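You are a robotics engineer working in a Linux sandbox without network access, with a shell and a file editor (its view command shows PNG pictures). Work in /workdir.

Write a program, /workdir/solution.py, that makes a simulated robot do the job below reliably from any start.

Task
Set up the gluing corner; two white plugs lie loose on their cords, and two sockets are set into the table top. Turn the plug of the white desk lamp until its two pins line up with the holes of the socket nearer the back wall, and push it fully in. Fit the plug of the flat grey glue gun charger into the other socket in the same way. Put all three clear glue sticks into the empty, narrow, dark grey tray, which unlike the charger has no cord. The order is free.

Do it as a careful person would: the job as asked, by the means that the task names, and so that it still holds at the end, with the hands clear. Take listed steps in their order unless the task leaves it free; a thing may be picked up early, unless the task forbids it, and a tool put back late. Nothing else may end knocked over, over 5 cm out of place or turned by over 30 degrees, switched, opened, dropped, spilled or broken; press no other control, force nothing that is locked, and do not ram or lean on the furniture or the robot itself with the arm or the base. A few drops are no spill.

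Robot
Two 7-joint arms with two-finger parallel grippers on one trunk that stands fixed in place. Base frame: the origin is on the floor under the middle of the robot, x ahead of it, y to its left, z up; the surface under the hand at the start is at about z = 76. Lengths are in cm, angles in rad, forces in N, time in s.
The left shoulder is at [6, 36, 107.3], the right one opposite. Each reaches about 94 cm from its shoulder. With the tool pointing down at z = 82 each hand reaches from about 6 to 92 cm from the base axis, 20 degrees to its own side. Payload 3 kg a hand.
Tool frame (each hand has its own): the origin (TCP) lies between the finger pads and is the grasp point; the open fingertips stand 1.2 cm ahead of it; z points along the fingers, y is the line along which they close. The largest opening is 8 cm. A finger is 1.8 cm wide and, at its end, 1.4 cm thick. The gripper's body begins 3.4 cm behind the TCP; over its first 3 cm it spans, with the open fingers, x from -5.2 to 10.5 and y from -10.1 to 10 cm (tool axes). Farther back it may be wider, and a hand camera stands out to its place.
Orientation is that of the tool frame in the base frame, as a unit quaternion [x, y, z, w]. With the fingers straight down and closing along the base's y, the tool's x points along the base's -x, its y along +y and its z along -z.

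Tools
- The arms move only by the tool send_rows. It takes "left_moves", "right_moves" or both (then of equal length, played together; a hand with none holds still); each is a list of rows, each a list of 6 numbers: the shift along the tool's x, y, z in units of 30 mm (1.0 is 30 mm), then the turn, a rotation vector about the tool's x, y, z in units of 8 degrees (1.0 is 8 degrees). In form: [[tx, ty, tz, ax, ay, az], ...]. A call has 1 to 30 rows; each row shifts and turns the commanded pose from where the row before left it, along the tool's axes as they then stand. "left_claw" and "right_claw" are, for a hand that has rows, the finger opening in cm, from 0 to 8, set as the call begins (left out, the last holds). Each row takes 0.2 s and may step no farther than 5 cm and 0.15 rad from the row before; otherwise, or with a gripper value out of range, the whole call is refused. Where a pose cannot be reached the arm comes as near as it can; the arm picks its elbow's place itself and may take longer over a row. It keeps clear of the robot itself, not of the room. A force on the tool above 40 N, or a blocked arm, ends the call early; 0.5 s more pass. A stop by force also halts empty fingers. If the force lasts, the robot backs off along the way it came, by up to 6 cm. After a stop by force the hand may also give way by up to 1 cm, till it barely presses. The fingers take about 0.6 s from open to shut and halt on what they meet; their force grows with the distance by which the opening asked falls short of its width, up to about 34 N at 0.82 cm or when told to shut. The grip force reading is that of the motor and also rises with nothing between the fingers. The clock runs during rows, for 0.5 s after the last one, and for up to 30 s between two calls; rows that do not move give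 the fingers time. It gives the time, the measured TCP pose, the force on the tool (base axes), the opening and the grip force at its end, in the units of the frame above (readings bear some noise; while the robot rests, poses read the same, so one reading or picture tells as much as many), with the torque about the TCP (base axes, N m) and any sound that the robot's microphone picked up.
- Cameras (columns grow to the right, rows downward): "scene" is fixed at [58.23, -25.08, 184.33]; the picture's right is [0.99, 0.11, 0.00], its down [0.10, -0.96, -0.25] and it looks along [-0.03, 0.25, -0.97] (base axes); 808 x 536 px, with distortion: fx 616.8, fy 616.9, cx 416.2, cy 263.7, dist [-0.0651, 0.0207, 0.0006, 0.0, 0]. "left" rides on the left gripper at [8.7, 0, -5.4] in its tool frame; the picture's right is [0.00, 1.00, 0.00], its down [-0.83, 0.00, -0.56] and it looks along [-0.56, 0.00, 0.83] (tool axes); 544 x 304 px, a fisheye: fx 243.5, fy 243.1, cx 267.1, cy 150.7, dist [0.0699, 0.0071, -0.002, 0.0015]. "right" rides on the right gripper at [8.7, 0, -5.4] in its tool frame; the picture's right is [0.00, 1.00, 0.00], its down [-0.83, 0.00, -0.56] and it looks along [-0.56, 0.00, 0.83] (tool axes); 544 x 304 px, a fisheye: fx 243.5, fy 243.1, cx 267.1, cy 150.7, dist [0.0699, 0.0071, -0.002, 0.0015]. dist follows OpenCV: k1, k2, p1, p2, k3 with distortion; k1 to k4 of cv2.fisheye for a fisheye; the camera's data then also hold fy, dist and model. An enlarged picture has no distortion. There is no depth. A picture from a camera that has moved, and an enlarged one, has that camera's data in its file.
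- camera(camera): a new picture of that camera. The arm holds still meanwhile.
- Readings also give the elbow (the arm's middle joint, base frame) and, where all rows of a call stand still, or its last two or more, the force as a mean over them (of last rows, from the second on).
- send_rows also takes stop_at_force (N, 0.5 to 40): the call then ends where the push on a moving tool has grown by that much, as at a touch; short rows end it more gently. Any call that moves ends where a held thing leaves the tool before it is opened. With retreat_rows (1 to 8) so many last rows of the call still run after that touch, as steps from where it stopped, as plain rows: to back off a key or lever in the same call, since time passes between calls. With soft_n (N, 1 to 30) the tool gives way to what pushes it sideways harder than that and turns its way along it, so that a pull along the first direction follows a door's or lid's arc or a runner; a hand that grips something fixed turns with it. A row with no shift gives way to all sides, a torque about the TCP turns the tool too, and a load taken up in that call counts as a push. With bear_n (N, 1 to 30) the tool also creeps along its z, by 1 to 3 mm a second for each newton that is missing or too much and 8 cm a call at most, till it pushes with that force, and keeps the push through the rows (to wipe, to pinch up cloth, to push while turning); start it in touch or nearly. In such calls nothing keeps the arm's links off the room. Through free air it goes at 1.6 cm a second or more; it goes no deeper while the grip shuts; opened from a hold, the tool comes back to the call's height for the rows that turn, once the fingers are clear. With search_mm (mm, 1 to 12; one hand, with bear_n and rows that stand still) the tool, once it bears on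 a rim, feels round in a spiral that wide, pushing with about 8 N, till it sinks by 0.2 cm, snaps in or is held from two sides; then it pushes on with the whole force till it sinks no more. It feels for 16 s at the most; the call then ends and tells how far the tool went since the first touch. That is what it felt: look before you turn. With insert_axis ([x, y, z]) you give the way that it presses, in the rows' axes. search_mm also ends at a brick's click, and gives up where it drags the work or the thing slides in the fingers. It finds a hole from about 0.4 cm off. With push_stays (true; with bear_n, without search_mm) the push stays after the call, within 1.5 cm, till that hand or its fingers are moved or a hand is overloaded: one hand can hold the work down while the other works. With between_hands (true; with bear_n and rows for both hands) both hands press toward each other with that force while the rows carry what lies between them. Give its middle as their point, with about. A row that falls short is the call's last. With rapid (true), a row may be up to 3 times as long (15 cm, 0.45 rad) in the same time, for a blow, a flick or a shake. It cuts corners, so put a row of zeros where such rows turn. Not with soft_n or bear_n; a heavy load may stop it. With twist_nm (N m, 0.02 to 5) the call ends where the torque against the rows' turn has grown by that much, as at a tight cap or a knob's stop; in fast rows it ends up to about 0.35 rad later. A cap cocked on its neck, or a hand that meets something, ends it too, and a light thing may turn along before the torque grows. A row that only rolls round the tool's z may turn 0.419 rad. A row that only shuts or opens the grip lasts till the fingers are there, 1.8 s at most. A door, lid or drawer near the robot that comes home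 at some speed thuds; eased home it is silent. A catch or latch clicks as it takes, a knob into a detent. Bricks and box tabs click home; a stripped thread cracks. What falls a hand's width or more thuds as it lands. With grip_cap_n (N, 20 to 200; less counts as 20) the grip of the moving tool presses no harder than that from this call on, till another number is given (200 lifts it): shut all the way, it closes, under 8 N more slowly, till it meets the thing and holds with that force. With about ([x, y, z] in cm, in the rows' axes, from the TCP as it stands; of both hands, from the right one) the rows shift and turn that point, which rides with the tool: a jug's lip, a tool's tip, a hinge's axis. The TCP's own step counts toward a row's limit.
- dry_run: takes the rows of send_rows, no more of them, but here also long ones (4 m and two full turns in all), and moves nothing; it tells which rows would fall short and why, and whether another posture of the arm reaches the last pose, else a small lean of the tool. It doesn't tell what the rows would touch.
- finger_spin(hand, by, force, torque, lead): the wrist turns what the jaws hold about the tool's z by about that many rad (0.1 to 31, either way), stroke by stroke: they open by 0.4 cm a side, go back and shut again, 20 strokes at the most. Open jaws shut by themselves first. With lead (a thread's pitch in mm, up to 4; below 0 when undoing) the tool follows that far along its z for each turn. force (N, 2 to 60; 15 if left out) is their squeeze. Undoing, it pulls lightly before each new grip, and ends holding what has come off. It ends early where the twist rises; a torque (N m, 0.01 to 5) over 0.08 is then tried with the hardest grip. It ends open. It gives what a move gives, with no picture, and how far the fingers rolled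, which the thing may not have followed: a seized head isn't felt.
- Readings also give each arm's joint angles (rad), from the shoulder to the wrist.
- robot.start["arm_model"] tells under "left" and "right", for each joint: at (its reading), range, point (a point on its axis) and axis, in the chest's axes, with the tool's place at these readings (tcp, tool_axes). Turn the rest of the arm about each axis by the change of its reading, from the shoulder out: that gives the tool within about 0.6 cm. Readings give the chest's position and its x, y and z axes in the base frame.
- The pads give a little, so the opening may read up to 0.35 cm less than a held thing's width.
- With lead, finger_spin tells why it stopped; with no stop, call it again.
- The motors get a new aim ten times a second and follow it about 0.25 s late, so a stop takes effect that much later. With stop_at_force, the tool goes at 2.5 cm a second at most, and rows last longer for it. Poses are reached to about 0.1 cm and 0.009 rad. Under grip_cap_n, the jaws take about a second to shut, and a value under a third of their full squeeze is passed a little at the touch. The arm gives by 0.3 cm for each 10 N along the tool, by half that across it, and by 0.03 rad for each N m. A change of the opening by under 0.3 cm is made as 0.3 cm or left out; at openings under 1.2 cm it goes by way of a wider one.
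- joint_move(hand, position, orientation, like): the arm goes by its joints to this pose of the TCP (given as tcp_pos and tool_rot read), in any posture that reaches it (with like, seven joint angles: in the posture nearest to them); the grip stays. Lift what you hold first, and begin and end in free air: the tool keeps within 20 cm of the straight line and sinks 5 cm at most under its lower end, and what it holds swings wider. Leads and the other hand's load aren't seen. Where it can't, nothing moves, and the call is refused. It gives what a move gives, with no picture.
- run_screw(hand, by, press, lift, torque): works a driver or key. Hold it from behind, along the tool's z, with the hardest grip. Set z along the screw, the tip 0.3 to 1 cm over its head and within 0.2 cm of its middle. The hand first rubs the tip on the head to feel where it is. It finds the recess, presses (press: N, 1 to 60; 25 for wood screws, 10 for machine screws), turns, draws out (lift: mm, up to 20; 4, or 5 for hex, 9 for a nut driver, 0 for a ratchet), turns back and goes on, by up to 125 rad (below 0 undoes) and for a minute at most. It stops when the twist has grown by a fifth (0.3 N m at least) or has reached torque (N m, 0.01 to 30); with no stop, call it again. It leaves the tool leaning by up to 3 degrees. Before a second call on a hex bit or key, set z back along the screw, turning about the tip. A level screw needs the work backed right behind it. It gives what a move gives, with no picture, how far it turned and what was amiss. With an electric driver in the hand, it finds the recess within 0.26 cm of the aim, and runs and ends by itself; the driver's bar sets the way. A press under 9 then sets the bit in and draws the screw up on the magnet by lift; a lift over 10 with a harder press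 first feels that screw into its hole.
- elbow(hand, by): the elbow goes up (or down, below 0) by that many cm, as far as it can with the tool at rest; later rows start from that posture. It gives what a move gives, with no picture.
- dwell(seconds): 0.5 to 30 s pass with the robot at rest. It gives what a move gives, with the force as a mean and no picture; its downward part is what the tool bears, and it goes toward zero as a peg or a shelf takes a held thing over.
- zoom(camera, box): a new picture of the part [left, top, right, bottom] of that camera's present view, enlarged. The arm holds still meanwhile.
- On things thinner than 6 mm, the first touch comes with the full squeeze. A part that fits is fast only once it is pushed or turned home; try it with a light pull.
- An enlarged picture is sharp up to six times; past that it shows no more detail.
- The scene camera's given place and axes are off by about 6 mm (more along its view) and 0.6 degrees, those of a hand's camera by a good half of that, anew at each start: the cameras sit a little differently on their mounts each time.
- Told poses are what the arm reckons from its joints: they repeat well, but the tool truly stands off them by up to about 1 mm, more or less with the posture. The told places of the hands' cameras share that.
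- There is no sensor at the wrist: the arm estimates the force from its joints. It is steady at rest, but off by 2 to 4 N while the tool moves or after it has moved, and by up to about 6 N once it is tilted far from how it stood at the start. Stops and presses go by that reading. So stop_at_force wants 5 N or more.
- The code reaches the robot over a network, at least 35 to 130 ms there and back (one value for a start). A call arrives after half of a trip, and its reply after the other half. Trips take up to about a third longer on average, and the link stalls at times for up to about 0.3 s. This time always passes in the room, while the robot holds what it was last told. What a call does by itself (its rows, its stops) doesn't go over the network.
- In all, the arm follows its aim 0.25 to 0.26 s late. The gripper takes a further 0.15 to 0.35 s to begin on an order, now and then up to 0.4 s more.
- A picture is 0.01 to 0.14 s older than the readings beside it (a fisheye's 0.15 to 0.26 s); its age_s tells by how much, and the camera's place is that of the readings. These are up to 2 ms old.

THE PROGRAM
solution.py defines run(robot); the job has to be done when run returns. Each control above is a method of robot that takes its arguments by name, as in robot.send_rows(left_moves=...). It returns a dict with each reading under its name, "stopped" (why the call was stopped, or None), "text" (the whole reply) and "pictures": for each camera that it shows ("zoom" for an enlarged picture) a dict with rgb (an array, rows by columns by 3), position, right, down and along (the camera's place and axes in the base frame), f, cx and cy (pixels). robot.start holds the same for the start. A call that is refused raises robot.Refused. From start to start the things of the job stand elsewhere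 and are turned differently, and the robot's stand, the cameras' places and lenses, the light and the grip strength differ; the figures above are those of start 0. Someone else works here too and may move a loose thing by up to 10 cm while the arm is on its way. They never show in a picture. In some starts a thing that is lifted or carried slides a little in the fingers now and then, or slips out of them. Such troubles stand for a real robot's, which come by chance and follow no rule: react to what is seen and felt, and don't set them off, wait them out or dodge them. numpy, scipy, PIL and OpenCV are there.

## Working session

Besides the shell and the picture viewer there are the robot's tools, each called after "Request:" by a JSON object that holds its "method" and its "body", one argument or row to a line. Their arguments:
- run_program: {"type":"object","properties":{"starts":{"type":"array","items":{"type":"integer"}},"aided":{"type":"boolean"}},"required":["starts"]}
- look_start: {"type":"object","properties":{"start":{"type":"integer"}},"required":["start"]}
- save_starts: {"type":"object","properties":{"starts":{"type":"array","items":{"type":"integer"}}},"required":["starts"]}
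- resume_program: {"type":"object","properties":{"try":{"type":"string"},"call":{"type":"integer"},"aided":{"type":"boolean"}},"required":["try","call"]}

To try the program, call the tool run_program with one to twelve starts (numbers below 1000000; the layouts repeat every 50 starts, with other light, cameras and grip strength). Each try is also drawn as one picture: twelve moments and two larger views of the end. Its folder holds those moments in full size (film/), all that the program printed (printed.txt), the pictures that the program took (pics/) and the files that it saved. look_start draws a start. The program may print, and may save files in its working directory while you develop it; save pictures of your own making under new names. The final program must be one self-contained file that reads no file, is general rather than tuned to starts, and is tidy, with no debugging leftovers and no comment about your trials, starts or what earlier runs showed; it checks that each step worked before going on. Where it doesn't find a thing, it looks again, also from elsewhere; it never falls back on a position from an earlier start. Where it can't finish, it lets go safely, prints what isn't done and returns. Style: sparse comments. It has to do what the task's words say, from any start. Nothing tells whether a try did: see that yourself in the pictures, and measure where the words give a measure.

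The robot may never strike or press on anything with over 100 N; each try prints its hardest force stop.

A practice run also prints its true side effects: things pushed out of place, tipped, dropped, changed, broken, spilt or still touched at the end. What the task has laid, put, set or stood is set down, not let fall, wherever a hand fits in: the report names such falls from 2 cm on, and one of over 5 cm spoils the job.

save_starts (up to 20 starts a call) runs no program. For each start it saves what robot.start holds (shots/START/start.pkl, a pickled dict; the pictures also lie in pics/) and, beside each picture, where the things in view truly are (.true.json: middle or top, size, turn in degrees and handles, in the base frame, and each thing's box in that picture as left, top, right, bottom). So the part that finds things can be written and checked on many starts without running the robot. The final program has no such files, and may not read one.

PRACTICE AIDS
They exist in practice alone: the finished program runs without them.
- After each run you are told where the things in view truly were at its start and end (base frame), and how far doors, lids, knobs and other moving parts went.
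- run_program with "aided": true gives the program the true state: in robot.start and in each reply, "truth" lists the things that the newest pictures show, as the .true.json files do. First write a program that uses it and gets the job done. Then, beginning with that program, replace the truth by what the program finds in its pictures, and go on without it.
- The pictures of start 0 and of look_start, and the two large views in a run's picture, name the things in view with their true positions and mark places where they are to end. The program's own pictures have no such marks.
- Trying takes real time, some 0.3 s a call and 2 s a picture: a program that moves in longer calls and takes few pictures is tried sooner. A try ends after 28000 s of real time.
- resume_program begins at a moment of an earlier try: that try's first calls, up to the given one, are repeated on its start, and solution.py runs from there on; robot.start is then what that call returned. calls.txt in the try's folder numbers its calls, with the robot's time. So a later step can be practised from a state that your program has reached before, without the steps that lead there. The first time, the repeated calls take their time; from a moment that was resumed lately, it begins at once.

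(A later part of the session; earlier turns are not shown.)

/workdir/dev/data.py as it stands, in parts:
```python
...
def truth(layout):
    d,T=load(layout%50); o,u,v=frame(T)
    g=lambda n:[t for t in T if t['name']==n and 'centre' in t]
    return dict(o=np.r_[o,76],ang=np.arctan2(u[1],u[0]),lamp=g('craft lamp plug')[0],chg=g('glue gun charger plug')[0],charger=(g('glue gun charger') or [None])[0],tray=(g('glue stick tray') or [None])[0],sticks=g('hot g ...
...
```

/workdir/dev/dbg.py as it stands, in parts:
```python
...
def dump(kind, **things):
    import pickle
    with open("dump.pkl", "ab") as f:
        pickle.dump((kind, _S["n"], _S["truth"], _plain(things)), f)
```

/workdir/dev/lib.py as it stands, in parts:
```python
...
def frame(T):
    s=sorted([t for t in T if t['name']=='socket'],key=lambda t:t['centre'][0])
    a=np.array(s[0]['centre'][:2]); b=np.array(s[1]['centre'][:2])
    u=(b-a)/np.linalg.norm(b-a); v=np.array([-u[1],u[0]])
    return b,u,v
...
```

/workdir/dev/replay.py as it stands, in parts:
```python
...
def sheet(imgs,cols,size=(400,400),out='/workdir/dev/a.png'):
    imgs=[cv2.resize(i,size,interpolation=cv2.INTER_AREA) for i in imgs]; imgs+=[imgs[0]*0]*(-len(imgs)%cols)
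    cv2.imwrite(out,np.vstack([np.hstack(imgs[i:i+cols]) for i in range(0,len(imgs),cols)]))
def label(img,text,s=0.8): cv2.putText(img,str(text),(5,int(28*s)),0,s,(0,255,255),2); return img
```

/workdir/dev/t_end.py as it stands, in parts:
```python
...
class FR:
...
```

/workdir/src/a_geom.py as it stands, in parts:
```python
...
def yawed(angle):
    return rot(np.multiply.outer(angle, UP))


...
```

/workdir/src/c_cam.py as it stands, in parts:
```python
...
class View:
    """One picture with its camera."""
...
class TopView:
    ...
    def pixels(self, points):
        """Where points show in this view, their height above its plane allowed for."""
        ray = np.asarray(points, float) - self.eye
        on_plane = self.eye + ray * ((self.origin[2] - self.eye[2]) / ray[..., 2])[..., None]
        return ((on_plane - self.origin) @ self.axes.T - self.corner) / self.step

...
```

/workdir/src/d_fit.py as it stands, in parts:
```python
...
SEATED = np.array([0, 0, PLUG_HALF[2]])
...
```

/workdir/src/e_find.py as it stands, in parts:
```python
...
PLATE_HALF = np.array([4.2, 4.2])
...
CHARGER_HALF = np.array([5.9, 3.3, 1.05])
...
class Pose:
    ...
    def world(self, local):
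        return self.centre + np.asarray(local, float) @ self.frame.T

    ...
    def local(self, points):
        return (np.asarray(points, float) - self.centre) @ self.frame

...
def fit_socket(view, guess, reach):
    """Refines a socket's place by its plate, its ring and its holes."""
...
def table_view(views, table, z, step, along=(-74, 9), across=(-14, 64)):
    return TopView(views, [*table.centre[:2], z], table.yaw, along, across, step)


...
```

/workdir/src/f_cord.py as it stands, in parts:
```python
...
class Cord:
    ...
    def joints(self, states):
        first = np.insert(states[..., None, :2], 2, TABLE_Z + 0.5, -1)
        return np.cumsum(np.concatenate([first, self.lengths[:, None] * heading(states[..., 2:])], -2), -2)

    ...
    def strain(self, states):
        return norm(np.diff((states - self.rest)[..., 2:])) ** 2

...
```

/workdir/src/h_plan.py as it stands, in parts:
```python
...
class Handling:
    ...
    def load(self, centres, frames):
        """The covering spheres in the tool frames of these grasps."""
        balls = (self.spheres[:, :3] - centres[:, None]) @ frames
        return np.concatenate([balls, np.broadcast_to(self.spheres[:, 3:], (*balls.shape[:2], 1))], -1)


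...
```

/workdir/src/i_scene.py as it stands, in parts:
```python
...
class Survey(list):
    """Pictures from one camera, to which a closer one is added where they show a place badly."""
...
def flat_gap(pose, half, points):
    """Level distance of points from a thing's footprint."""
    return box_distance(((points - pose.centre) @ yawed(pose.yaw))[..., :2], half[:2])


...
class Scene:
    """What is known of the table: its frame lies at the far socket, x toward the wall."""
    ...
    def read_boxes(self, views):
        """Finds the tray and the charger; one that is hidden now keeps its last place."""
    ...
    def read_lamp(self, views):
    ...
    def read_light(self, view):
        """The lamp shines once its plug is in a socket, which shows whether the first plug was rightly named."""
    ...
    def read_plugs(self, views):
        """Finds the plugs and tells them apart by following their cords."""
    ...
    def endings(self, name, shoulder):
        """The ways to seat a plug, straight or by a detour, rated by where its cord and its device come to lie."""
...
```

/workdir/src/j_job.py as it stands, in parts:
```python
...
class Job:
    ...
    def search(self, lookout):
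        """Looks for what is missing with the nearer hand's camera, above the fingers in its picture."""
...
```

View /workdir/dev/a.png

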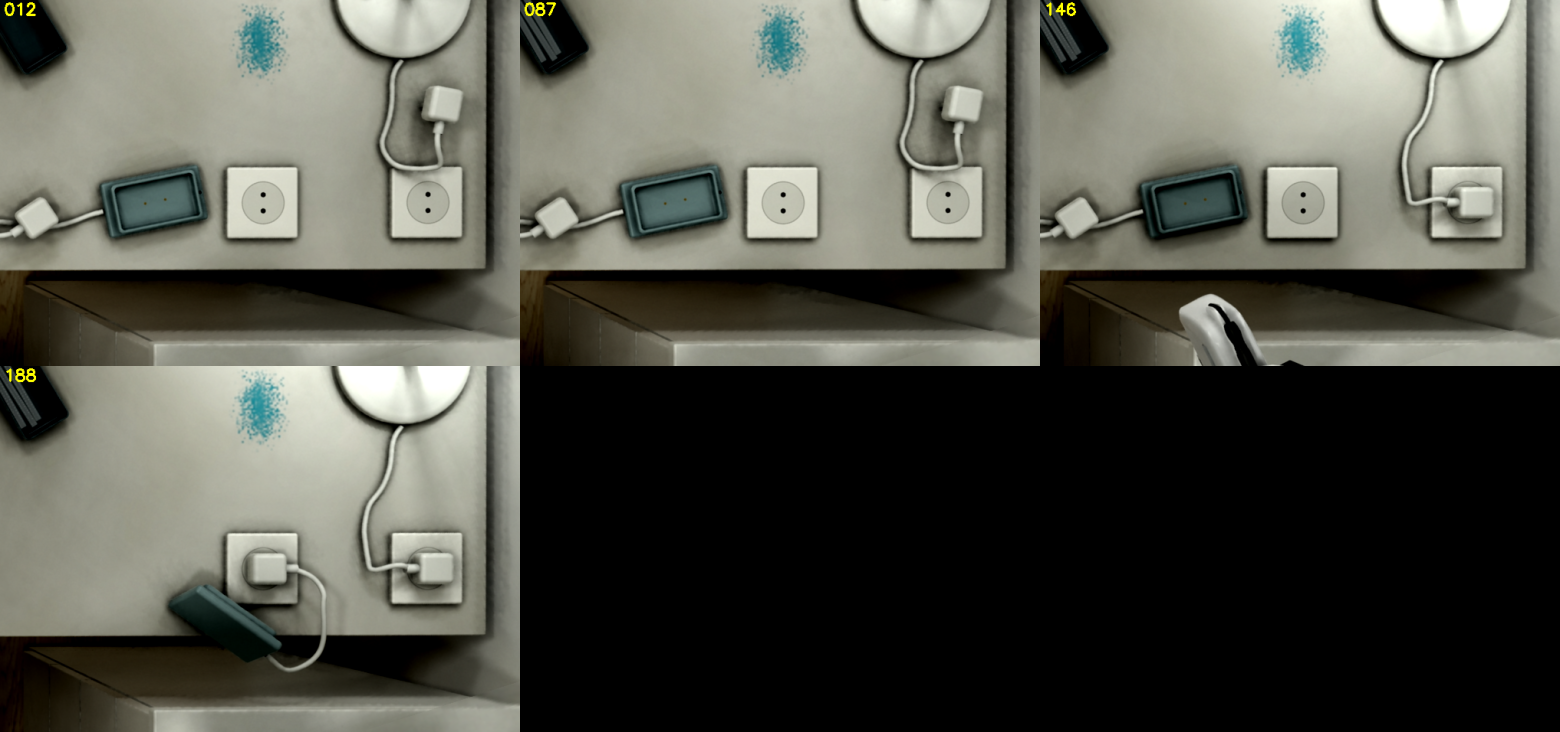

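```bash
cd /workdir && for d in runs/*_start*; do s=${d##*start}; l=$((10#$s % 50)); case $l in 35|9) echo "== $d"; test -f $d/log.txt && awk '/STEP charger/{p=1} /STEP (lamp|sticks)/{p=0} p' $d/log.txt | grep -E "ending|plan right|seat |SETBACK" | cut -c1-130 | head -8;; esac; done; cd dev; cat > t26.py <<'E'
from t_end import *
def scene_of(run,a,b,pre=None):
    run=glob.glob('/workdir/runs/'+run+'*')[-1]; T=truth(int(run.split('start')[-1])); J=Job(FR(T['start']))
    V=Survey(None,[View(pic(f)) for f in sorted(glob.glob(run+'/pics/*.png')) if a<=int(os.path.basename(f)[:3])<=b])
    table=Pose(T['o']+[0,0,.9],yawed(T['ang']))
    V0=View(pic(run+'/pics/002_zoom.png')); far,near=(fit_socket(V0,s,3.0) for s in Scene(table).sockets.values())
    d=table.centre-far.centre
    for v in V: v.position=v.position+d
    S=J.scene=Scene(table); S.read_lamp(V); S.read_light(V[0]); S.read_boxes(V)
    if pre: pre(S)
    S.read_plugs(V); return J,S,V
def home(name,q):
    def f(S):
        s=S.sockets[name]; S.homes[name]=S.plugs[name]=Pose(s.world(SEATED),s.frame@yawed(q*np.pi/2),1.0)
    return f
def draw(S,V,J,n='charger',top_n=4):
    top=table_view(V,S.table,77.5,0.15,(-62,10),(-18,34)); P=lambda pts:np.rint(top.pixels(pts)).astype(np.int32); ims=[]
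    En=S.endings(n,J.rig.arms[0].chain.shoulder); C,tr,c=Scene.endings.__globals__['DEBUG']; tr=np.stack(tr,1); c=np.array(c)
    print('folded',C.folded,'wound',np.degrees(C.wound),len(S.cords[n])/2)
    for e in sorted(En,key=lambda e:e.cost): print('%.1f turn %d'%(e.cost,np.degrees(e.turn)),S.table.local(e.via[:3])[:2],e.via[2:])
    for w in range(4):
        k=c[w].argmin(); j=C.joints(tr[:,w,k]); im=np.clip((top.rgb/np.median(top.rgb)-0.3)*220,0,255).astype(np.uint8)[...,::-1].copy()
        for t,col in ((0,(0,200,255)),(10,(200,200,0)),(20,(0,160,0)),(30,(160,0,160)),(40,(255,0,0))):
            cv2.polylines(im,[P(j[t])],False,col,1+(t==40)); f=Pose(j[t,-1],yawed(tr[t,w,k,-1])); cv2.polylines(im,[P(f.world(CHARGER_HALF*[[1,1,0],[1,-1,0],[-1,-1,0],[-1,1,0]]))],True,col,1); cv2.circle(im,tuple(map(int,P(j[t,0]))),8,col,2)
        ims.append(label(im[::-1].copy(),'%.1f turn %d strain %.2f max %.2f'%(c[w,k],np.degrees(tr[-1,w,k,2]-tr[0,w,k,2]),C.strain(tr[-1,w,k]),C.strain(tr[:,w,k]).max()),0.6))
    return ims
if __name__=='__main__':
    J,S,V=scene_of('090_start735',146,154,home('lamp',-1))
    sheet(draw(S,V,J),2,(720,520))
E
OMP_NUM_THREADS=1 python3 t26.py
```

```text
== runs/016_start209
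[116 177s] plan right 2.52 grasp [0.00 0.00 0.70] 10.00 skew 0.00 goal [-19.50 0.00 1.20] turn 17.92
[118 194s] plan right 2.27 grasp [0.00 0.00 0.70] 10.00 skew 0.00 goal [-19.50 0.00 1.20] turn 17.97
[124 202s] winding 0.76 seat tilt 0.00 drag 4.68
== runs/021_start335
[99 142s] endings 11.28 ((144 13.31 11.74 [-26.00 11.26]) (-216 57.83 25.04 [-32.00 21.65]) (-36 21.59 21.59 [-33.29 -0.84]) (324 
[99 142s] plan right 1.39 grasp [0.00 0.00 0.70] 0.00 skew 0.00 goal [-19.50 -0.00 1.20] turn 143.89
[101 161s] plan right 1.11 grasp [0.00 0.00 0.70] 0.00 skew 0.00 goal [-19.50 -0.00 1.20] turn 146.14
[107 169s] seat tilt 0.00 via [-26.00 11.26 0.00]
== runs/023_start309
[95 162s] endings 9.50 ((-162 48.23 38.27 [-41.15 12.50]) (198 45.47 42.94 [-41.15 12.50]) (18 55.68 35.68 [-32.00 21.65]) (-342 3
[95 162s] plan right 23.29 grasp [0.00 0.00 0.40] 0.00 skew 0.00 goal [-56.65 5.07 2.08] turn -60.00
[97 212s] plan right 3.84 grasp [0.00 0.00 0.70] -20.00 skew -11.00 goal [-19.50 -0.00 1.20] turn -342.80
[99 221s] plan right 3.49 grasp [0.00 0.00 0.70] -20.00 skew -11.00 goal [-19.50 -0.00 1.20] turn -342.54
[105 234s] seat tilt 0.00 via [-32.00 21.65 0.00]
== runs/027_start309
== runs/031_start309
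[65 97s] endings 19.85 ((-162 47.88 19.85 [-32.00 21.65]) (198 41.04 41.04 [-36.45 2.37]) (18 53.28 34.84 [-32.00 21.65]) (-342 50
[65 97s] plan right 0.85 grasp [0.00 0.00 0.70] 0.00 skew 0.00 goal [-19.50 0.00 1.20] turn -162.44
[67 116s] plan right 0.55 grasp [0.00 0.00 0.70] 0.00 skew 0.00 goal [-19.50 0.00 1.20] turn -162.83
[73 125s] seat tilt 0.00 via [-32.00 21.65 0.00]
[103 172s] SETBACK the plug does not go fully in
[111 176s] endings 3.24 ((0 14.06 11.66 [-19.50 13.00]) (-360 26.30 26.30 [-19.79 -0.05]) (-180 3.24 3.24 [-19.79 -0.05]) (180 33.
[111 176s] plan right 0.98 grasp [0.00 0.00 0.70] 0.00 skew 0.00 goal [-19.50 0.00 1.20] turn -180.00
[113 196s] plan right 0.38 grasp [0.00 0.00 0.70] 0.00 skew 0.00 goal [-19.50 0.00 1.20] turn -179.52
== runs/035_start309
== runs/036_start309
== runs/037_start309
== runs/038_start309
== runs/041_start359
[76 110s] endings 6.70 ((-179 47.45 10.35 [-41.15 12.50]) (181 6.70 6.70 [-32.54 -4.75]) (1 16.68 16.68 [-32.54 -4.75]) (-359 70.1
[76 110s] plan right 2.90 grasp [-0.00 -0.60 0.55] 32.00 skew 0.00 goal [-19.50 0.00 1.20] turn 175.75
[78 125s] SETBACK the plug is not where it was
[86 129s] endings 18.47 ((-162 48.49 18.47 [-41.15 12.50]) (198 42.43 40.39 [-44.50 0.00]) (18 53.76 35.56 [-32.00 21.65]) (-342 5
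[86 129s] plan right 0.74 grasp [0.00 0.00 0.70] 0.00 skew 0.00 goal [-19.50 0.00 1.20] turn -161.84
[88 148s] plan right 0.37 grasp [0.00 0.00 0.70] 0.00 skew 0.00 goal [-19.50 0.00 1.20] turn -162.89
[94 157s] seat tilt 0.00 via [-41.15 12.50 0.00]
[164 270s] SETBACK the plug does not go fully in
== runs/045_start409
[59 81s] ending -161 82.06 31.01 [-32.00 21.65] 0.00
[59 81s] ending 19 68.82 9.45 [-32.00 21.65] -2.00
[59 81s] plan right 1.10 grasp [0.00 0.00 0.70] 0.00 skew 0.00 goal [-19.50 0.00 1.20] turn 18.54
[61 106s] plan right 0.73 grasp [0.00 0.00 0.70] 0.00 skew 0.00 goal [-19.50 0.00 1.20] turn 17.05
[67 116s] seat tilt 0.00 via [-32.00 21.65 -78.90]
== runs/054_start635
[112 190s] ending 146 31.18 18.77 [-26.00 11.26] [0.00 0.00]
[112 190s] ending -34 56.91 32.20 [-33.14 -0.82] [2.00 0.00]
[112 190s] ending 326 32.60 30.60 [-33.14 -0.82] [2.00 0.00]
[112 190s] plan right 0.71 grasp [0.00 0.00 0.70] 10.00 skew 0.00 goal [-19.50 -0.00 1.20] turn 145.85
[114 215s] plan right 0.57 grasp [0.00 0.00 0.70] 10.00 skew 0.00 goal [-19.50 -0.00 1.20] turn 146.56
[120 225s] seat tilt 0.00 via [-26.00 11.26] [0.00 0.00]
== runs/055_start609
[99 185s] ending -163 79.27 28.83 [-32.00 21.65] [0.00 0.00]
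[99 185s] ending 17 67.81 9.39 [-32.00 21.65] [-2.00 0.00]
[99 185s] plan right 1.10 grasp [0.00 0.00 0.70] 0.00 skew 0.00 goal [-19.50 0.00 1.20] turn 16.92
[101 214s] plan right 0.73 grasp [0.00 0.00 0.70] 0.00 skew 0.00 goal [-19.50 0.00 1.20] turn 17.08
[107 225s] seat tilt 0.00 via [-32.00 21.65] [-2.00 0.00]
== runs/056_start609
== runs/057_start609
== runs/058_start609
[117 208s] ending -163 80.63 29.78 [-32.00 21.65] [0.00 0.00]
[117 208s] ending 17 68.39 9.39 [-32.00 21.65] [-2.00 0.00]
[117 208s] plan right 1.08 grasp [0.00 0.00 0.70] 10.00 skew 0.00 goal [-19.50 0.00 1.20] turn 16.84
[119 237s] plan right 0.77 grasp [0.00 0.00 0.70] 10.00 skew 0.00 goal [-19.50 0.00 1.20] turn 17.04
[124 248s] SETBACK the thing is stuck
[136 255s] ending -162 80.11 30.18 [-32.00 21.65] [-1.00 0.00]
[136 255s] ending 18 68.92 29.26 [-29.00 16.45] [-2.00 0.00]
[136 255s] plan right 1.03 grasp [0.00 0.00 0.70] 0.00 skew 0.00 goal [-19.50 0.00 1.20] turn 18.47
== runs/061_start609
[69 104s] ending -163 129.22 30.56 [-35.50 27.71] [0.00 0.00]
[69 104s] ending 197 61.67 22.88 [-47.21 16.00] [2.00 0.00]
[69 104s] ending 17 169.00 39.33 [-35.50 27.71] [-1.00 0.00]
[69 104s] plan right 1.01 grasp [0.00 0.00 0.70] 18.00 skew 0.00 goal [-19.50 0.00 1.20] turn 196.98
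[71 129s] plan right 0.74 grasp [0.00 0.00 0.70] 18.00 skew 0.00 goal [-19.50 0.00 1.20] turn 197.99
[77 140s] seat tilt 0.00 via [-47.21 16.00] [2.00 0.00]
== runs/075_start659
[41 71s] ending -162 131.05 31.77 [-32.00 21.65] [-1.00 0.00 0.00]
[41 71s] ending 198 99.56 23.25 [-47.21 16.00] [2.00 0.00 0.00]
[41 71s] plan right 1.07 grasp [0.00 0.00 0.70] 18.00 skew 0.00 goal [-19.50 0.00 1.20] turn 198.36
[43 94s] plan right 0.76 grasp [0.00 0.00 0.70] 18.00 skew 0.00 goal [-19.50 0.00 1.20] turn 197.39
[49 104s] seat tilt 0.00 via [-47.21 16.00] [2.00 0.00 0.00]
== runs/076_start709
== runs/079_start659
[128 199s] ending -162 131.19 28.65 [-35.50 27.71] [-1.00 0.00 0.00]
[128 199s] ending 198 73.09 32.62 [-51.50 0.00] [1.00 0.00 0.00]
[128 199s] plan right 1.11 grasp [0.00 0.00 0.70] 0.00 skew 0.00 goal [-19.50 0.00 1.20] turn -161.64
[130 224s] plan right 0.81 grasp [0.00 0.00 0.70] 0.00 skew 0.00 goal [-19.50 0.00 1.20] turn -162.70
[136 233s] seat tilt 0.00 via [-35.50 27.71] [-1.00 0.00 0.00]
== runs/079_start685
[129 182s] ending 146 30.29 19.39 [-32.95 -0.75] [-2.00 0.00 0.00]
[129 182s] ending -34 59.54 31.15 [-32.95 -0.75] [2.00 0.00 0.00]
[129 182s] plan right 0.72 grasp [0.00 0.00 0.70] 0.00 skew 0.00 goal [-19.50 0.00 1.20] turn 145.94
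[131 204s] plan right 0.55 grasp [0.00 0.00 0.70] 10.00 skew 0.00 goal [-19.50 0.00 1.20] turn 146.19
[137 213s] seat tilt 0.00 via [-32.95 -0.75] [-2.00 0.00 0.00]
== runs/090_start735
folded True wound 151.04875600461077 18.5
0.0 turn 146 [-13.    11.26] [0. 0. 0.]
7.4 turn -33 [-33.01  -0.88] [2. 0. 0.]
10.4 turn 146 [nan nan] [0. 0. 0.]
18.5 turn -213 [-35.5   27.71] [-1.  0.  0.]
18.8 turn -213 [-35.5   27.71] [0. 0. 0.]
32.4 turn 326 [-51.5   0. ] [0. 0. 0.]/workdir/dev/t26.py:25: DeprecationWarning: Conversion of an array with ndim > 0 to a scalar is deprecated, and will error in future. Ensure you extract a single element from your array before performing this operation. (Deprecated NumPy 1.25.)
  ims.append(label(im[::-1].copy(),'%.1f turn %d strain %.2f max %.2f'%(c[w,k],np.degrees(tr[-1,w,k,2]-tr[0,w,k,2]),C.strain(tr[-1,w,k]),C.strain(tr[:,w,k]).max()),0.6))
```

View /workdir/dev/a.png

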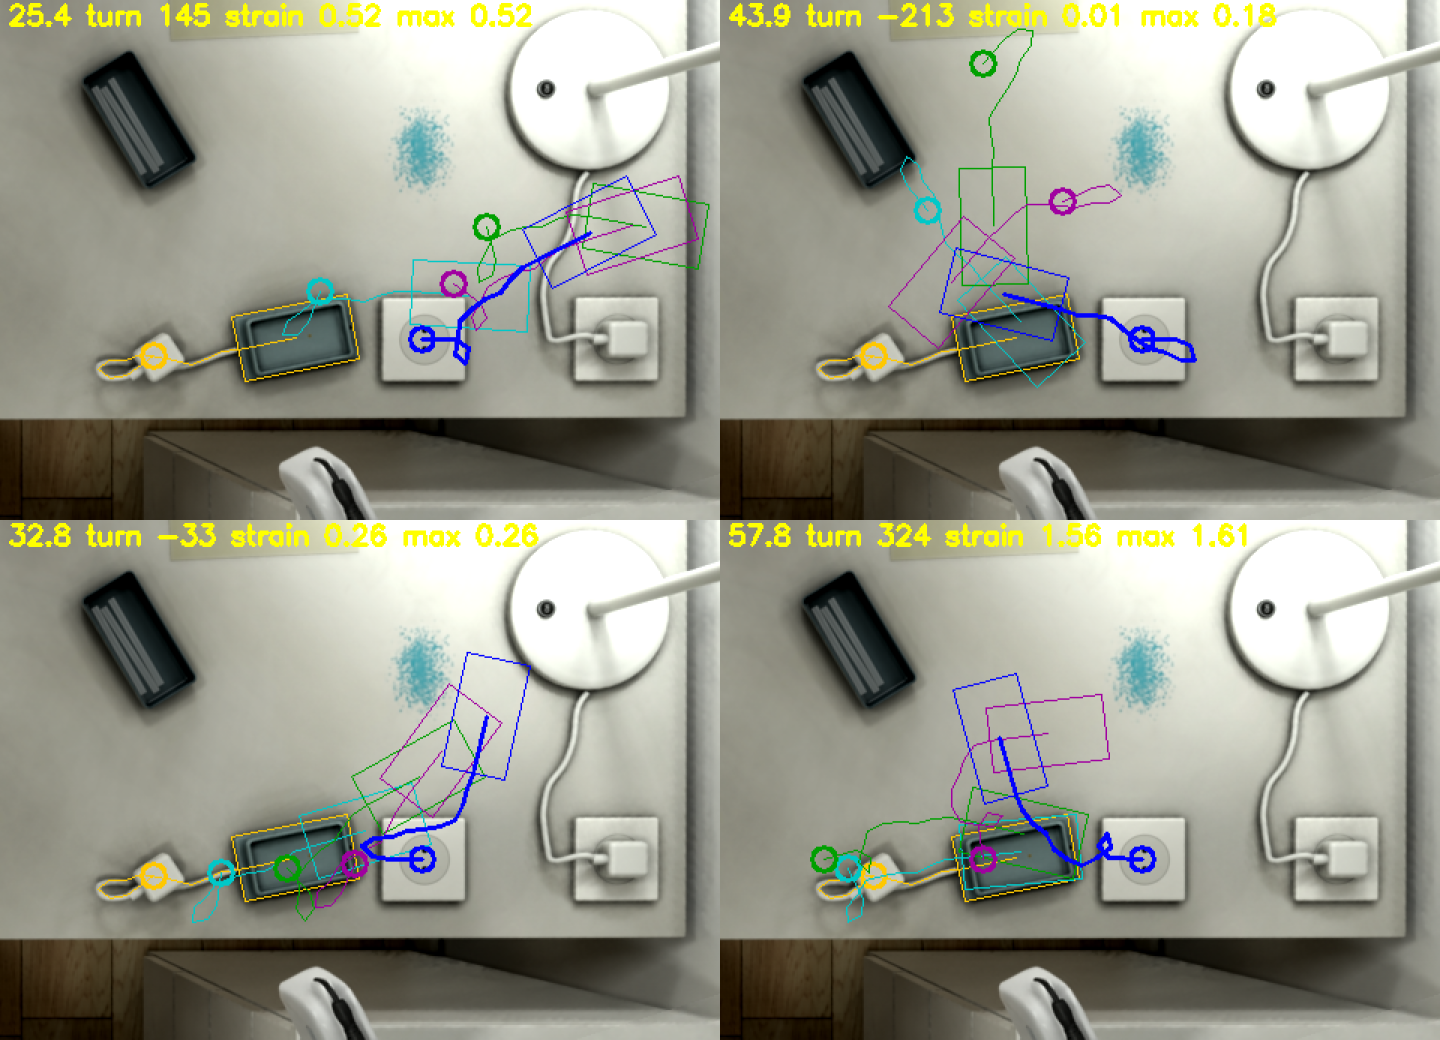

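```bash
cd /workdir && sed -n '/def read_boxes/,/def plugs_in/p' src/i_scene.py; sed -n '/^def box_candidates/,/^def fit_plug(/p' src/e_find.py | head -120; grep -n "CHARGER" src/e_find.py; cd dev; cat > t27.py <<'E'
from t26 import *
from multiprocessing import Pool
def one(run):
    F=sorted(glob.glob(run+'/pics/*.png'),key=lambda f:int(os.path.basename(f).split('_')[0])); N=[int(os.path.basename(f).split('_')[0]) for f in F]
    a=max(n for n,f in zip(N,F) if f.endswith('scene.png'))
    T=truth(int(run.split('start')[-1])); table=Pose(T['o']+[0,0,.9],yawed(T['ang']))
    V=Survey(None,[v for v in (View(pic(f)) for n,f in zip(N,F) if n>=a) if v.position[2]>150])
    S=Scene(table); S.read_lamp(V); S.read_boxes(V); c=S.devices.get('charger')
    top=table_view(V,table,77.5,0.16,(-48,9),(-16,28)); im=top.rgb[::-1,:,::-1].astype(float); m=np.median(im)
    return label(np.clip((im-m)*1.6*120/m+150,0,255).astype(np.uint8).copy(),'%s %s'%(run[-3:],'%.2f'%c.score if c else 'NONE'),0.8)
if __name__=='__main__':
    R=[r for b in sys.argv[1:] for r in sorted(glob.glob('/workdir/runs/%s_start*'%b))]
    sheet(Pool(2).map(one,R),7,(228,176))
E
OMP_NUM_THREADS=1 python3 t27.py 076 080 088 090
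```

```text
    def read_boxes(self, views):
        """Finds the tray and the charger; one that is hidden now keeps its last place."""
        top = table_view(views, self.table, TABLE_Z + 1, 0.2)
        trays, chargers = [], []
        for box in box_candidates(top, self.on_table(top.grid(), 2))[:4]:
            view = views.showing(box.centre, 8)
            trays.append(fit_tray(view, box, (1, 1)))
            chargers.append(fit_charger(view, box))
            trays[-1].score += box.score + 0.5 * box.dark - 1.5 * max(chargers[-1].score - 0.4, 0)
            chargers[-1].score += box.score
        note("boxes", [t.score for t in trays], [c.score for c in chargers])  # dbg
        self.tray = best_of(trays, 1.3) or self.tray
        charger = best_of([box for box in chargers if not self.tray or norm(box.centre - self.tray.centre) > 6], 0.95)
        if charger:
            self.devices["charger"] = charger

    def read_lamp(self, views):
        lamps = []
        for floor, across in ((TABLE_Z, (-14, 45)), (CABINET_Z, (-45, -10))):
            lamps += lamp_candidates(table_view(views, self.table, floor + 2, 0.2, (-50, 9), across))
        note("lamps", [(self.table.local(l.centre).round(1).tolist(), round(np.degrees(bearing(self.table.frame.T @ l.frame[:, 0]))), l.score) for l in lamps])  # dbg
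        lamp, known = best_of(lamps, 0.62), self.devices.get("lamp")
        if lamp and not (known and norm(lamp.centre - known.centre) < 0.5):
            self.devices["lamp"] = lamp

    def glow(self, view):
        """How much brighter the table has become under the lamp's head; not a number if that is out of sight."""
        u, v = np.meshgrid(np.arange(-70, 8, 2.0), np.arange(-8, 90, 2.0))
        points = self.table.world(np.stack([u, v, 0 * u], -1))
        points = points[view.shows(points)]
        share = (1 + (norm(points - self.devices["lamp"].world([5, -25, 0])) / 35) ** 2) ** -2
        change = sample(view.log_grey(2) - self.unlit.log_grey(2), view.project(points))
        near, far = share >= np.percentile(share, 88), share <= np.median(share)
        expected, seen = (np.median(values[near]) - np.median(values[far]) for values in (share, change))
        return seen / expected if expected > 0.08 else np.nan

    def read_light(self, view):
        """The lamp shines once its plug is in a socket, which shows whether the first plug was rightly named."""
        self.unlit = self.unlit or view
        if len(self.homes) != 1 or self.told_apart or "lamp" not in self.devices:
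            return
        glow, self.told_apart = self.glow(view), True
        note("glow", glow)  # dbg
        loose = "lamp" not in self.plugs or norm((self.plugs["lamp"].centre - self.table.centre)[:2]) > 2
        if glow < 0.08 if "lamp" in self.homes else glow > 0.25 and loose:
            note("SETBACK swapped")  # dbg
            self.plugs = {OTHER[name]: plug for name, plug in self.plugs.items()}
            self.homes.clear()

    def plugs_in(self, views):
def box_candidates(top, free):
    """Dark, bluish oblongs like the tray and the charger, each with how dark it is inside."""
    angles = np.radians(np.arange(0, 180, 3.0))
    half = (TRAY_HALF + CHARGER_HALF) / 2
    grey, blue = (image - np.median(image[free & top.seen]) for image in (top.grey, top.blurred(0.2, top.blue)))
    tinted = np.clip(blue / 0.05, 0, 1) * np.clip((0.4 - blue) / 0.1, 0, 1)
    dull = 3 * np.clip(blue, -0.05, 0.15) - grey
    maps = np.maximum(*(outline_maps(top, rectangle(size, top.step, 0.4), angles, 0.4, 0.06, dull)
                        for size in (half, CHARGER_HALF + 0.2)))
    maps *= filled_maps(top, half - 0.8, angles, tinted) * free
    inside, outside = (rectangle(half + grow, 0.5)[0] for grow in (-1.2, 2.5))
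    found = [box for box in peaks(top, maps, angles, 3.0, 5) if box.score > 0.3]
    for box in found:
        box.dark = (np.percentile(sample(grey, top.pixels(box.world(outside))), 65)
                    - np.percentile(sample(grey, top.pixels(box.world(inside))), 30))
    return found


def spot(view, points, size):
    """How much darker than its surroundings the darkest of these places is."""
    blur = size / view.pixel(points.reshape(-1, 3)[0])
    px = view.project(points)
    return (sample(view.log_grey(3 * blur), px) - sample(view.log_grey(blur), px)).max(-1)


def lamp_candidates(top):
    """The lamp's round foot, x toward its key."""
    round_ = heading(np.linspace(0, 2 * np.pi, 200, endpoint=False))
    maps = outline_maps(top, (7.6 * round_, round_), [0], 0.35, 0.015)
    dark = top.blurred(1.5) - top.blurred(0.5)
    lamps = peaks(top, maps, [0.0], 4.0, 1)
    for lamp in lamps:
        key = np.max([sample(dark, top.pixels(lamp.world(r * round_))) for r in (4.5, 5, 5.5)], 0).argmax()
        lamp.centre, lamp.frame = lamp.centre - 2 * UP, yawed(bearing(round_[key]))
    return lamps


def fit_level(score, guess, reach):
    """Refines a level pose by a score of (centres, frames, slack)."""
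    def value(slack):
        return lambda x: score(guess.centre + x[:, None, :3], inv(guess.frame @ yawed(x[:, 3])), slack)

    along, across = (np.arange(-far, far + 0.01, 0.25) for far in reach)
    x = np.array(list(itertools.product(along, across, [0], (-0.06, -0.03, 0, 0.03, 0.06))))
    x = x[np.argsort(-value(0.25)(x))[:6]]
    x, _ = climb(value(0.12), x, [0.12, 0.12, 0, 0.015])
    x, values = climb(value(0), x[:3], [0.05, 0.05, 0, 0.008])
    return Pose(guess.centre + x[0, :3], guess.frame @ yawed(x[0, 3]), values[0])


def fit_tray(view, guess, reach):
    """Refines the tray's pose; the score is the share of its outline that parts dark from light."""
    points, normals = rectangle(TRAY_HALF, 0.4, 0.6)
    walls_in_sight = dot(guess.local(view.position) - points, normals) > 0
    points[:, 2] = np.where(walls_in_sight, -1, 1) * TRAY_HALF[2]
    grey = view.log_grey(0.06 / view.pixel(guess.centre))

    def score(centres, turns, slack):
        outer, inner = (centres + (points + at * normals) @ turns for at in (0.2 + slack, -0.2 - slack))
        contrast = sample(grey, view.project(outer)) - sample(grey, view.project(inner))
        return np.where(view.shows(outer), np.clip(contrast / 0.4, 0, 1), 0.35).mean(1)

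    return fit_level(score, guess, reach)


def fit_charger(view, guess):
    """The charger's pose, x toward its cord: the end without the dot. Its two brass contacts score."""
    edge_map = EdgeMap(view, guess.centre, 9.0)
    parts = [rectangle(half, 0.7, 0.6) for half, _ in CHARGER_RIMS]
    points = np.concatenate([part[0] + z * UP for part, (_, z) in zip(parts, CHARGER_RIMS)])
    tangents = np.cross(UP, np.concatenate([part[1] for part in parts]))
    charger = fit_level(lambda centres, turns, slack:
                        edge_map.support(centres + points @ turns, tangents @ turns, slack).mean(1), guess, (1, 1))
    top = TopView([view], charger.centre, charger.yaw, (-4, 4), (-2, 2), 0.05)
    brass = top.blurred(0.4, top.blue) - top.blurred(0.08, top.blue)
    contacts = np.minimum(brass[20:60, 36:76], 0.06) + np.minimum(brass[20:60, 84:124], 0.06)
    evidence = max(contacts.max() - 3 * np.percentile(np.abs(brass), 85), 0) / 0.12
    near = np.array(list(itertools.product(np.arange(5.1, 5.9, 0.1), np.arange(-0.4, 0.5, 0.1), [0.1])))
    front, back = (spot(view, charger.world(near * [side, 1, 1]), 0.1) for side in (1, -1))
    return Pose(charger.centre, charger.frame @ yawed(np.pi * (front > back)), charger.score + 0.6 * evidence)


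# The ways a plug can lie, as turns about its x and about its cord.
PLUG_LIES = ([(pitch, 0) for pitch in (-1.5, -1.15, -0.75, -0.4, 0, 0.45, 0.85)] + [(0, np.pi)]
             + [(pitch, side * roll) for pitch, rolls in ((0, (0.55, 1.05, 1.57)), (-0.6, (0.7, 1.3)), (-1.1, (0.5, 1)))
                for roll in rolls for side in (-1, 1)])


def plug_candidates(top, free):
    """Smooth, light oblongs like an upright plug, and rings of sharp edges like the rim of a fallen one."""
    grey, blue = (top.blurred(0.6, image) - np.median(image[free]) for image in (top.grey, top.blue))
    free = free & (grey > -0.4) & (np.abs(blue) < 0.055)
    angles = np.radians(np.arange(0, 180, 10.0))
    oblongs = np.maximum(*(outline_maps(top, rectangle(half, top.step, 0.4), angles, 0.2, 0.004) - rarity
                           for half, rarity in ((PLUG_HALF, 0), (PLUG_HALF[::-1], 0.08))))
    oblongs -= np.minimum(8 * top.blurred(0.6, np.abs(top.blurred(0.1) - top.blurred(0.3))), 0.2)
    slopes = np.dstack(np.gradient(top.blurred(0.1) - top.blurred(0.4)))
    slopes /= norm(slopes)[..., None] + 0.008
    disc = cv2.getStructuringElement(cv2.MORPH_ELLIPSE, (9, 9))
    rings = np.mean([ndimage.shift(cv2.dilate(np.abs(slopes @ way) ** 3, disc), np.rint(-2.1 * way / top.step), order=0)
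                     for way in heading(np.arange(16) * np.pi / 8)[:, :2]], 0)
    return peaks(top, oblongs * free, angles, 3.0, 5) + peaks(top, (rings[None] - 0.08) * free, angles, 3.0, 5)


def fit_plug(view, guess, reach, scene, known=None):
8:CHARGER_HALF = np.array([5.9, 3.3, 1.05])
9:CHARGER_RIMS = [((5.9, 3.3), -1.0), ((5.9, 3.3), 0.1), ((4.9, 2.85), 1.05), ((4.55, 2.5), 1.05)]
139:    half = (TRAY_HALF + CHARGER_HALF) / 2
144:                        for size in (half, CHARGER_HALF + 0.2)))
204:    parts = [rectangle(half, 0.7, 0.6) for half, _ in CHARGER_RIMS]
205:    points = np.concatenate([part[0] + z * UP for part, (_, z) in zip(parts, CHARGER_RIMS)])
```

View /workdir/dev/a.png

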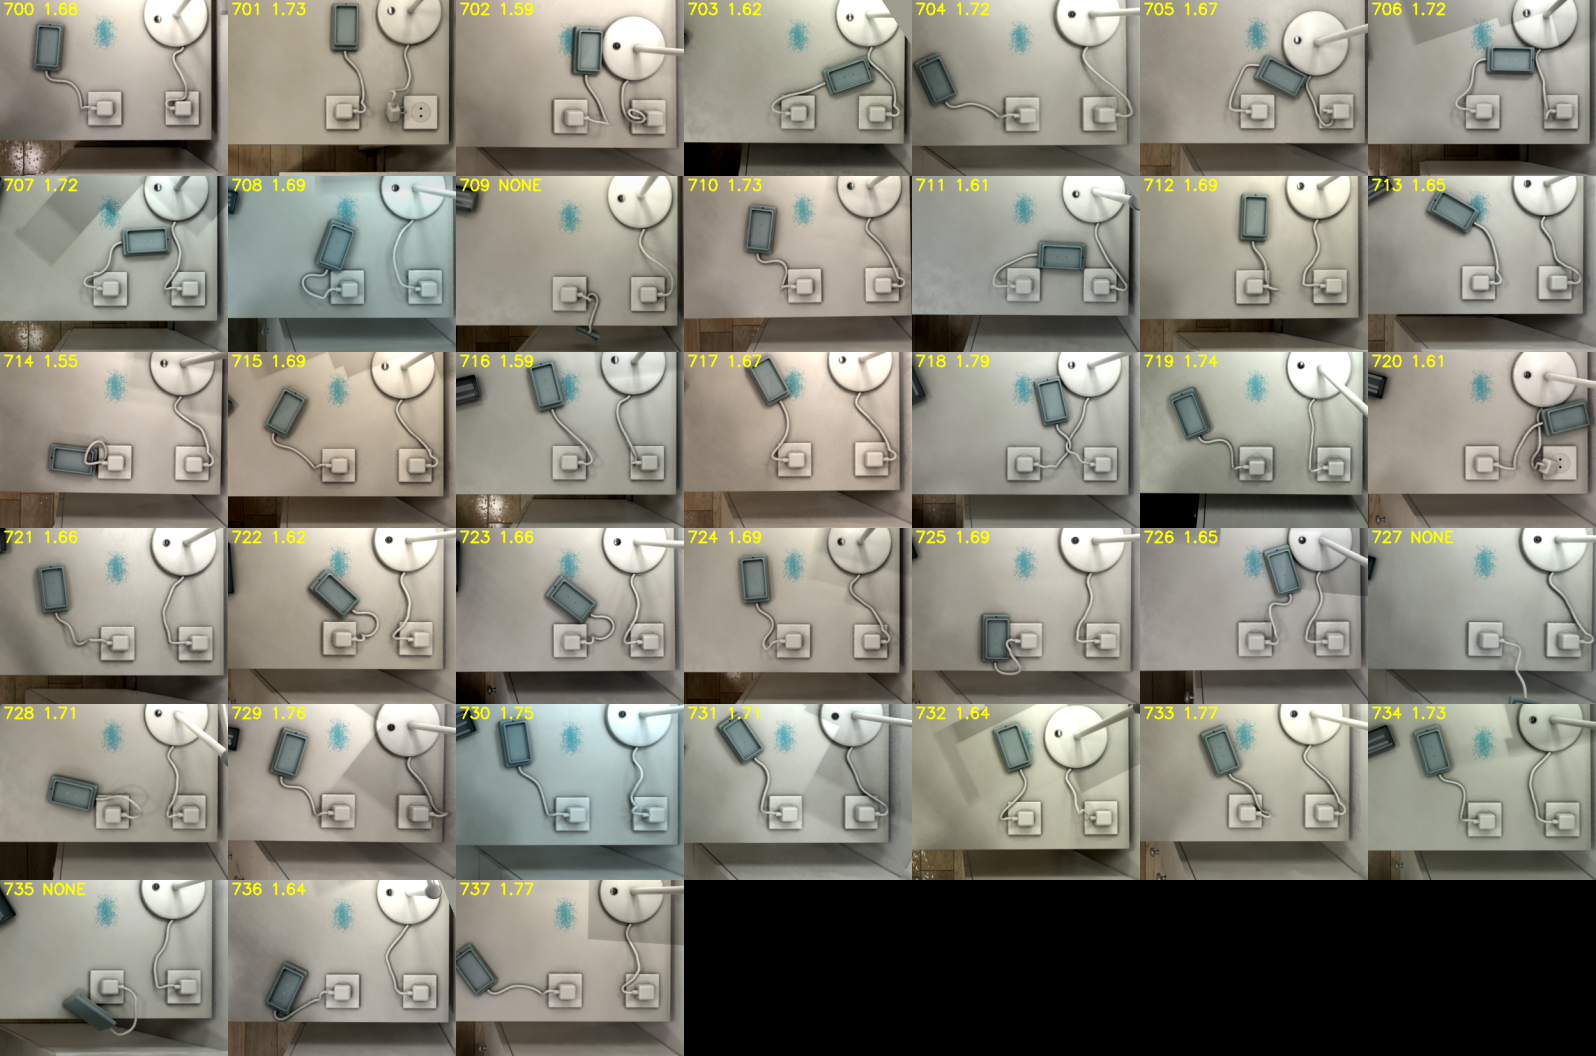

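```bash
cd /workdir/dev; cat > t28.py <<'E'
# for every layout: the scene before the first charger step of its latest whole run
from t26 import *
from multiprocessing import Pool
def surveys(run):
    F=sorted(glob.glob(run+'/pics/*.png'),key=lambda f:int(os.path.basename(f).split('_')[0])); out=[]
    for k,f in enumerate(F):
        if f.endswith('scene.png') and k>4:
            m=k+1
            while m<len(F) and F[m].endswith('zoom.png') and json.load(open(F[m][:-4]+'.json'))['position'][2]>150: m+=1
            if m-k>3: out.append((int(os.path.basename(F[k])[:3]),int(os.path.basename(F[m-1])[:3])))
    return out
def one(l):
    R=[r for r in sorted(glob.glob('/workdir/runs/0[4-9]*_start*')) if int(r.split('start')[-1])%50==l and os.path.exists(r+'/pics/002_zoom.png')]
    run=R[-1]; a,b=surveys(run)[0]
    J,S,V=scene_of(os.path.basename(run),a,b); S.unlit=None
    return l,(os.path.basename(run),a,b,{k:v for k,v in vars(S).items()})
def enc(x):
    if isinstance(x,Pose): return ('P',x.centre,x.frame,x.score)
    if isinstance(x,dict): return {k:enc(v) for k,v in x.items()}
    return x
def two(l):
    l,(r,a,b,d)=one(l); return l,(r,a,b,enc(d))
if __name__=='__main__':
    pickle.dump(dict(Pool(2).map(two,range(50))),open('first.pkl','wb'))
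E
time OMP_NUM_THREADS=1 timeout 570 python3 t28.py
```

```text
real	9m30.010s
user	0m0.412s
sys	0m0.048s
```

```bash
cd /workdir/dev; pkill -f t28.py; cat > t28.py <<'E'
from t_end import *
def make(x):
    t,v=x
    if t=='view': return None
    if t=='pose': return Pose(*v)
    if t=='scene':
        o=Scene(make(v['table'])); vars(o).update({k:make(w) for k,w in v.items()}); return o
    if t=='dict': return {k:make(w) for k,w in v.items()}
    if t=='list': return [make(w) for w in v]
    return v
if __name__=='__main__':
    out={}
    for run in sorted(glob.glob('/workdir/runs/0[4-7]*_start*'))[::-1]:
        l=int(run.split('start')[-1])%50
        if l in out or not os.path.exists(run+'/dump.pkl') or not os.path.exists(run+'/pics/001_scene.png'): continue
        m=re.search(r'\[(\d+) \d+s\] STEP charger',open(run+'/log.txt').read())
        if not m: continue
        with open(run+'/dump.pkl','rb') as f:
            try:
                while True:
                    kind,n,tr,things=pickle.load(f)
                    if n>int(m[1]): break
                    if kind=='survey': out[l]=(os.path.basename(run),things[1]['scene'])
            except EOFError: pass
    pickle.dump(out,open('first.pkl','wb')); print(len(out))
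E
time OMP_NUM_THREADS=1 timeout 100 python3 t28.py
cat > t29.py <<'E'
from t28 import *
D=pickle.load(open('first.pkl','rb')); sh=np.array([6,-36,107.3])
for l in sorted(D)[int(sys.argv[1])::2]:
    run,s=D[l]; S=make(s)
    if 'charger' not in S.devices: continue
    En=S.endings('charger',sh); C,tr,c=Scene.endings.__globals__['DEBUG']; tr=np.stack(tr,1); c=np.array(c); w,k=np.unravel_index(c.argmin(),c.shape)
    e=min(En,key=lambda e:e.cost); j=C.joints(tr[:,w,k]); rear=j[:,-1]-0.45*(j[:,-2]-j[:,-1])
    d=[np.maximum(3.3-flat_gap(s,PLATE_HALF,rear),0) for s in S.sockets.values()]
    print('%2d %s f%d cost %.1f turn %4d'%(l,run[:3],C.folded,c.min(),np.degrees(e.turn)),S.table.local(e.via[:3])[:2].round(),e.via[2],'rear %.1f'%max(x.max()-x[0] for x in d),'strain %.1f'%C.strain(tr[:,w,k]).max(),'end',S.table.local(j[-1,-1])[:2].round(),flush=True)
E
time (for i in 0 1; do OMP_NUM_THREADS=1 timeout 200 python3 t29.py $i > /tmp/o$i.txt & done; wait); sort -n /tmp/o0.txt /tmp/o1.txt | tee base29.txt
```

```text
50
 0 055 f0 cost 1.6 turn  108 [nan nan] 0.0 rear 0.0 strain 0.4 end [-34.  17.]
 1 077 f0 cost 1.2 turn   56 [nan nan] 0.0 rear 0.0 strain 0.0 end [-23.  20.]
 2 075 f0 cost 2.0 turn  -11 [-15.  -2.] 1.0 rear 0.0 strain 0.2 end [-15.  18.]
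 3 077 f0 cost 5.9 turn   95 [-41.  12.] 0.0 rear 0.0 strain 0.1 end [-6. 10.]
 4 052 f0 cost 0.6 turn   20 [nan nan] 0.0 rear 0.0 strain 0.2 end [-40.  12.]
 5 079 f0 cost 6.1 turn  104 [-36.   9.] 1.0 rear 0.0 strain 0.1 end [-15.  19.]
 6 071 f0 cost 8.6 turn  205 [-33.  -0.] 0.0 rear 0.0 strain 1.4 end [-14.  15.]
 7 052 f0 cost 10.9 turn  228 [-36.   9.] 0.0 rear 0.0 strain 1.0 end [-14.  16.]
 8 052 f0 cost 1.7 turn   96 [nan nan] 0.0 rear 0.0 strain 0.4 end [-18.  10.]
 9 079 f1 cost 28.7 turn -161 [-35.  28.] -1.0 rear 0.0 strain 0.1 end [-33.   9.]
10 079 f0 cost 1.4 turn  100 [nan nan] 0.0 rear 0.0 strain 0.1 end [-32.  15.]
11 075 f0 cost 7.9 turn  165 [-29.  16.] 1.0 rear 0.0 strain 0.3 end [-9. 12.]
12 071 f1 cost 9.9 turn  110 [-41.  12.] -1.0 rear 0.0 strain 0.2 end [-20.  18.]
13 053 f0 cost 0.5 turn   45 [-33.  -0.] 0.0 rear 0.0 strain 0.0 end [-29.  17.]
14 053 f0 cost 2.0 turn  111 [nan nan] 0.0 rear 0.0 strain 0.3 end [-31.   7.]
15 053 f0 cost 0.3 turn   11 [nan nan] 0.0 rear 0.0 strain 0.1 end [-33.  17.]
16 063 f0 cost 0.5 turn   94 [nan nan] 0.0 rear 0.0 strain 0.1 end [-26.  19.]
17 053 f0 cost 1.4 turn  -17 [nan nan] 0.0 rear 0.0 strain 0.3 end [-30.  21.]
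18 075 f0 cost 2.2 turn -106 [-15.   4.] 1.0 rear 0.0 strain 0.3 end [-30.   6.]
19 071 f0 cost 0.8 turn  -49 [nan nan] 0.0 rear 0.0 strain 0.0 end [-36.  14.]
20 066 f0 cost 8.9 turn   61 [-29.  16.] 0.0 rear 0.0 strain 0.4 end [-2. 11.]
21 053 f0 cost 0.8 turn  -96 [nan nan] 0.0 rear 0.0 strain 0.3 end [-29.  11.]
22 071 f0 cost 1.5 turn   21 [nan nan] 0.0 rear 0.0 strain 0.1 end [-23.  11.]
23 053 f0 cost 1.9 turn   29 [nan nan] 0.0 rear 0.0 strain 0.1 end [-21.  10.]
24 053 f1 cost 6.2 turn   37 [-13.  11.] 0.0 rear 0.0 strain 0.0 end [-23.  13.]
25 071 f0 cost 3.6 turn   11 [nan nan] 0.0 rear 0.0 strain 0.1 end [-28.   2.]
26 063 f0 cost 1.8 turn   78 [nan nan] 0.0 rear 0.0 strain 0.3 end [-24.  12.]
28 054 f0 cost 2.8 turn -144 [-36.   9.] 0.0 rear 0.0 strain 0.1 end [-32.   6.]
29 054 f0 cost 1.8 turn   -9 [nan nan] 0.0 rear 0.0 strain 0.0 end [-32.  16.]
30 054 f0 cost 1.2 turn  117 [nan nan] 0.0 rear 0.0 strain 0.3 end [-34.  18.]
31 054 f0 cost 1.0 turn  126 [nan nan] 0.0 rear 0.0 strain 0.2 end [-32.  19.]
32 075 f1 cost 1.3 turn -147 [nan nan] 0.0 rear 0.0 strain 0.3 end [-22.  18.]
33 054 f1 cost 11.2 turn  132 [-13.  11.] 0.0 rear 0.0 strain 0.2 end [-28.  15.]
34 054 f0 cost 3.8 turn  124 [nan nan] 0.0 rear 0.0 strain 0.3 end [-33.  18.]
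35 079 f1 cost 23.2 turn  145 [-33.  -1.] -2.0 rear 5.7 strain 0.5 end [-5. 12.]
36 058 f0 cost 1.5 turn   27 [nan nan] 0.0 rear 0.0 strain 0.5 end [-33.  11.]
37 054 f0 cost 0.9 turn   32 [nan nan] 0.0 rear 0.0 strain 0.3 end [-42.   9.]
38 075 f0 cost 11.2 turn  134 [-32.  22.] 1.0 rear 0.0 strain 1.7 end [-30.  22.]
39 054 f0 cost 5.4 turn  171 [nan nan] 0.0 rear 0.0 strain 0.6 end [-10.  11.]
40 054 f0 cost 0.5 turn   52 [nan nan] 0.0 rear 0.0 strain 0.0 end [-30.  20.]
41 055 f0 cost 5.1 turn   86 [-37.  -3.] 2.0 rear 0.0 strain 0.5 end [-29.  16.]
42 055 f0 cost 0.6 turn  -51 [nan nan] 0.0 rear 0.0 strain 0.1 end [-36.  16.]
43 075 f0 cost 17.3 turn  247 [-20.  19.] 0.0 rear 0.0 strain 3.4 end [-31.  19.]
44 075 f0 cost 2.2 turn   79 [nan nan] 0.0 rear 0.0 strain 0.1 end [-35.  12.]
45 075 f1 cost 25.4 turn   21 [nan nan] 0.0 rear 0.0 strain 0.0 end [-33.  15.]
46 055 f0 cost 0.6 turn   32 [nan nan] 0.0 rear 0.0 strain 0.0 end [-31.  19.]
47 055 f0 cost 1.2 turn -126 [nan nan] 0.0 rear 0.0 strain 0.5 end [-32.  19.]
48 075 f0 cost 0.6 turn   42 [nan nan] 0.0 rear 0.0 strain 0.2 end [-16.  20.]
49 058 f0 cost 5.3 turn  -81 [-19.  13.] 0.0 rear 0.0 strain 0.2 end [-22.  13.]
real	0m1.116s
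user	0m0.617s
sys	0m0.100s

real	0m15.135s
user	0m26.278s
sys	0m0.166s
```

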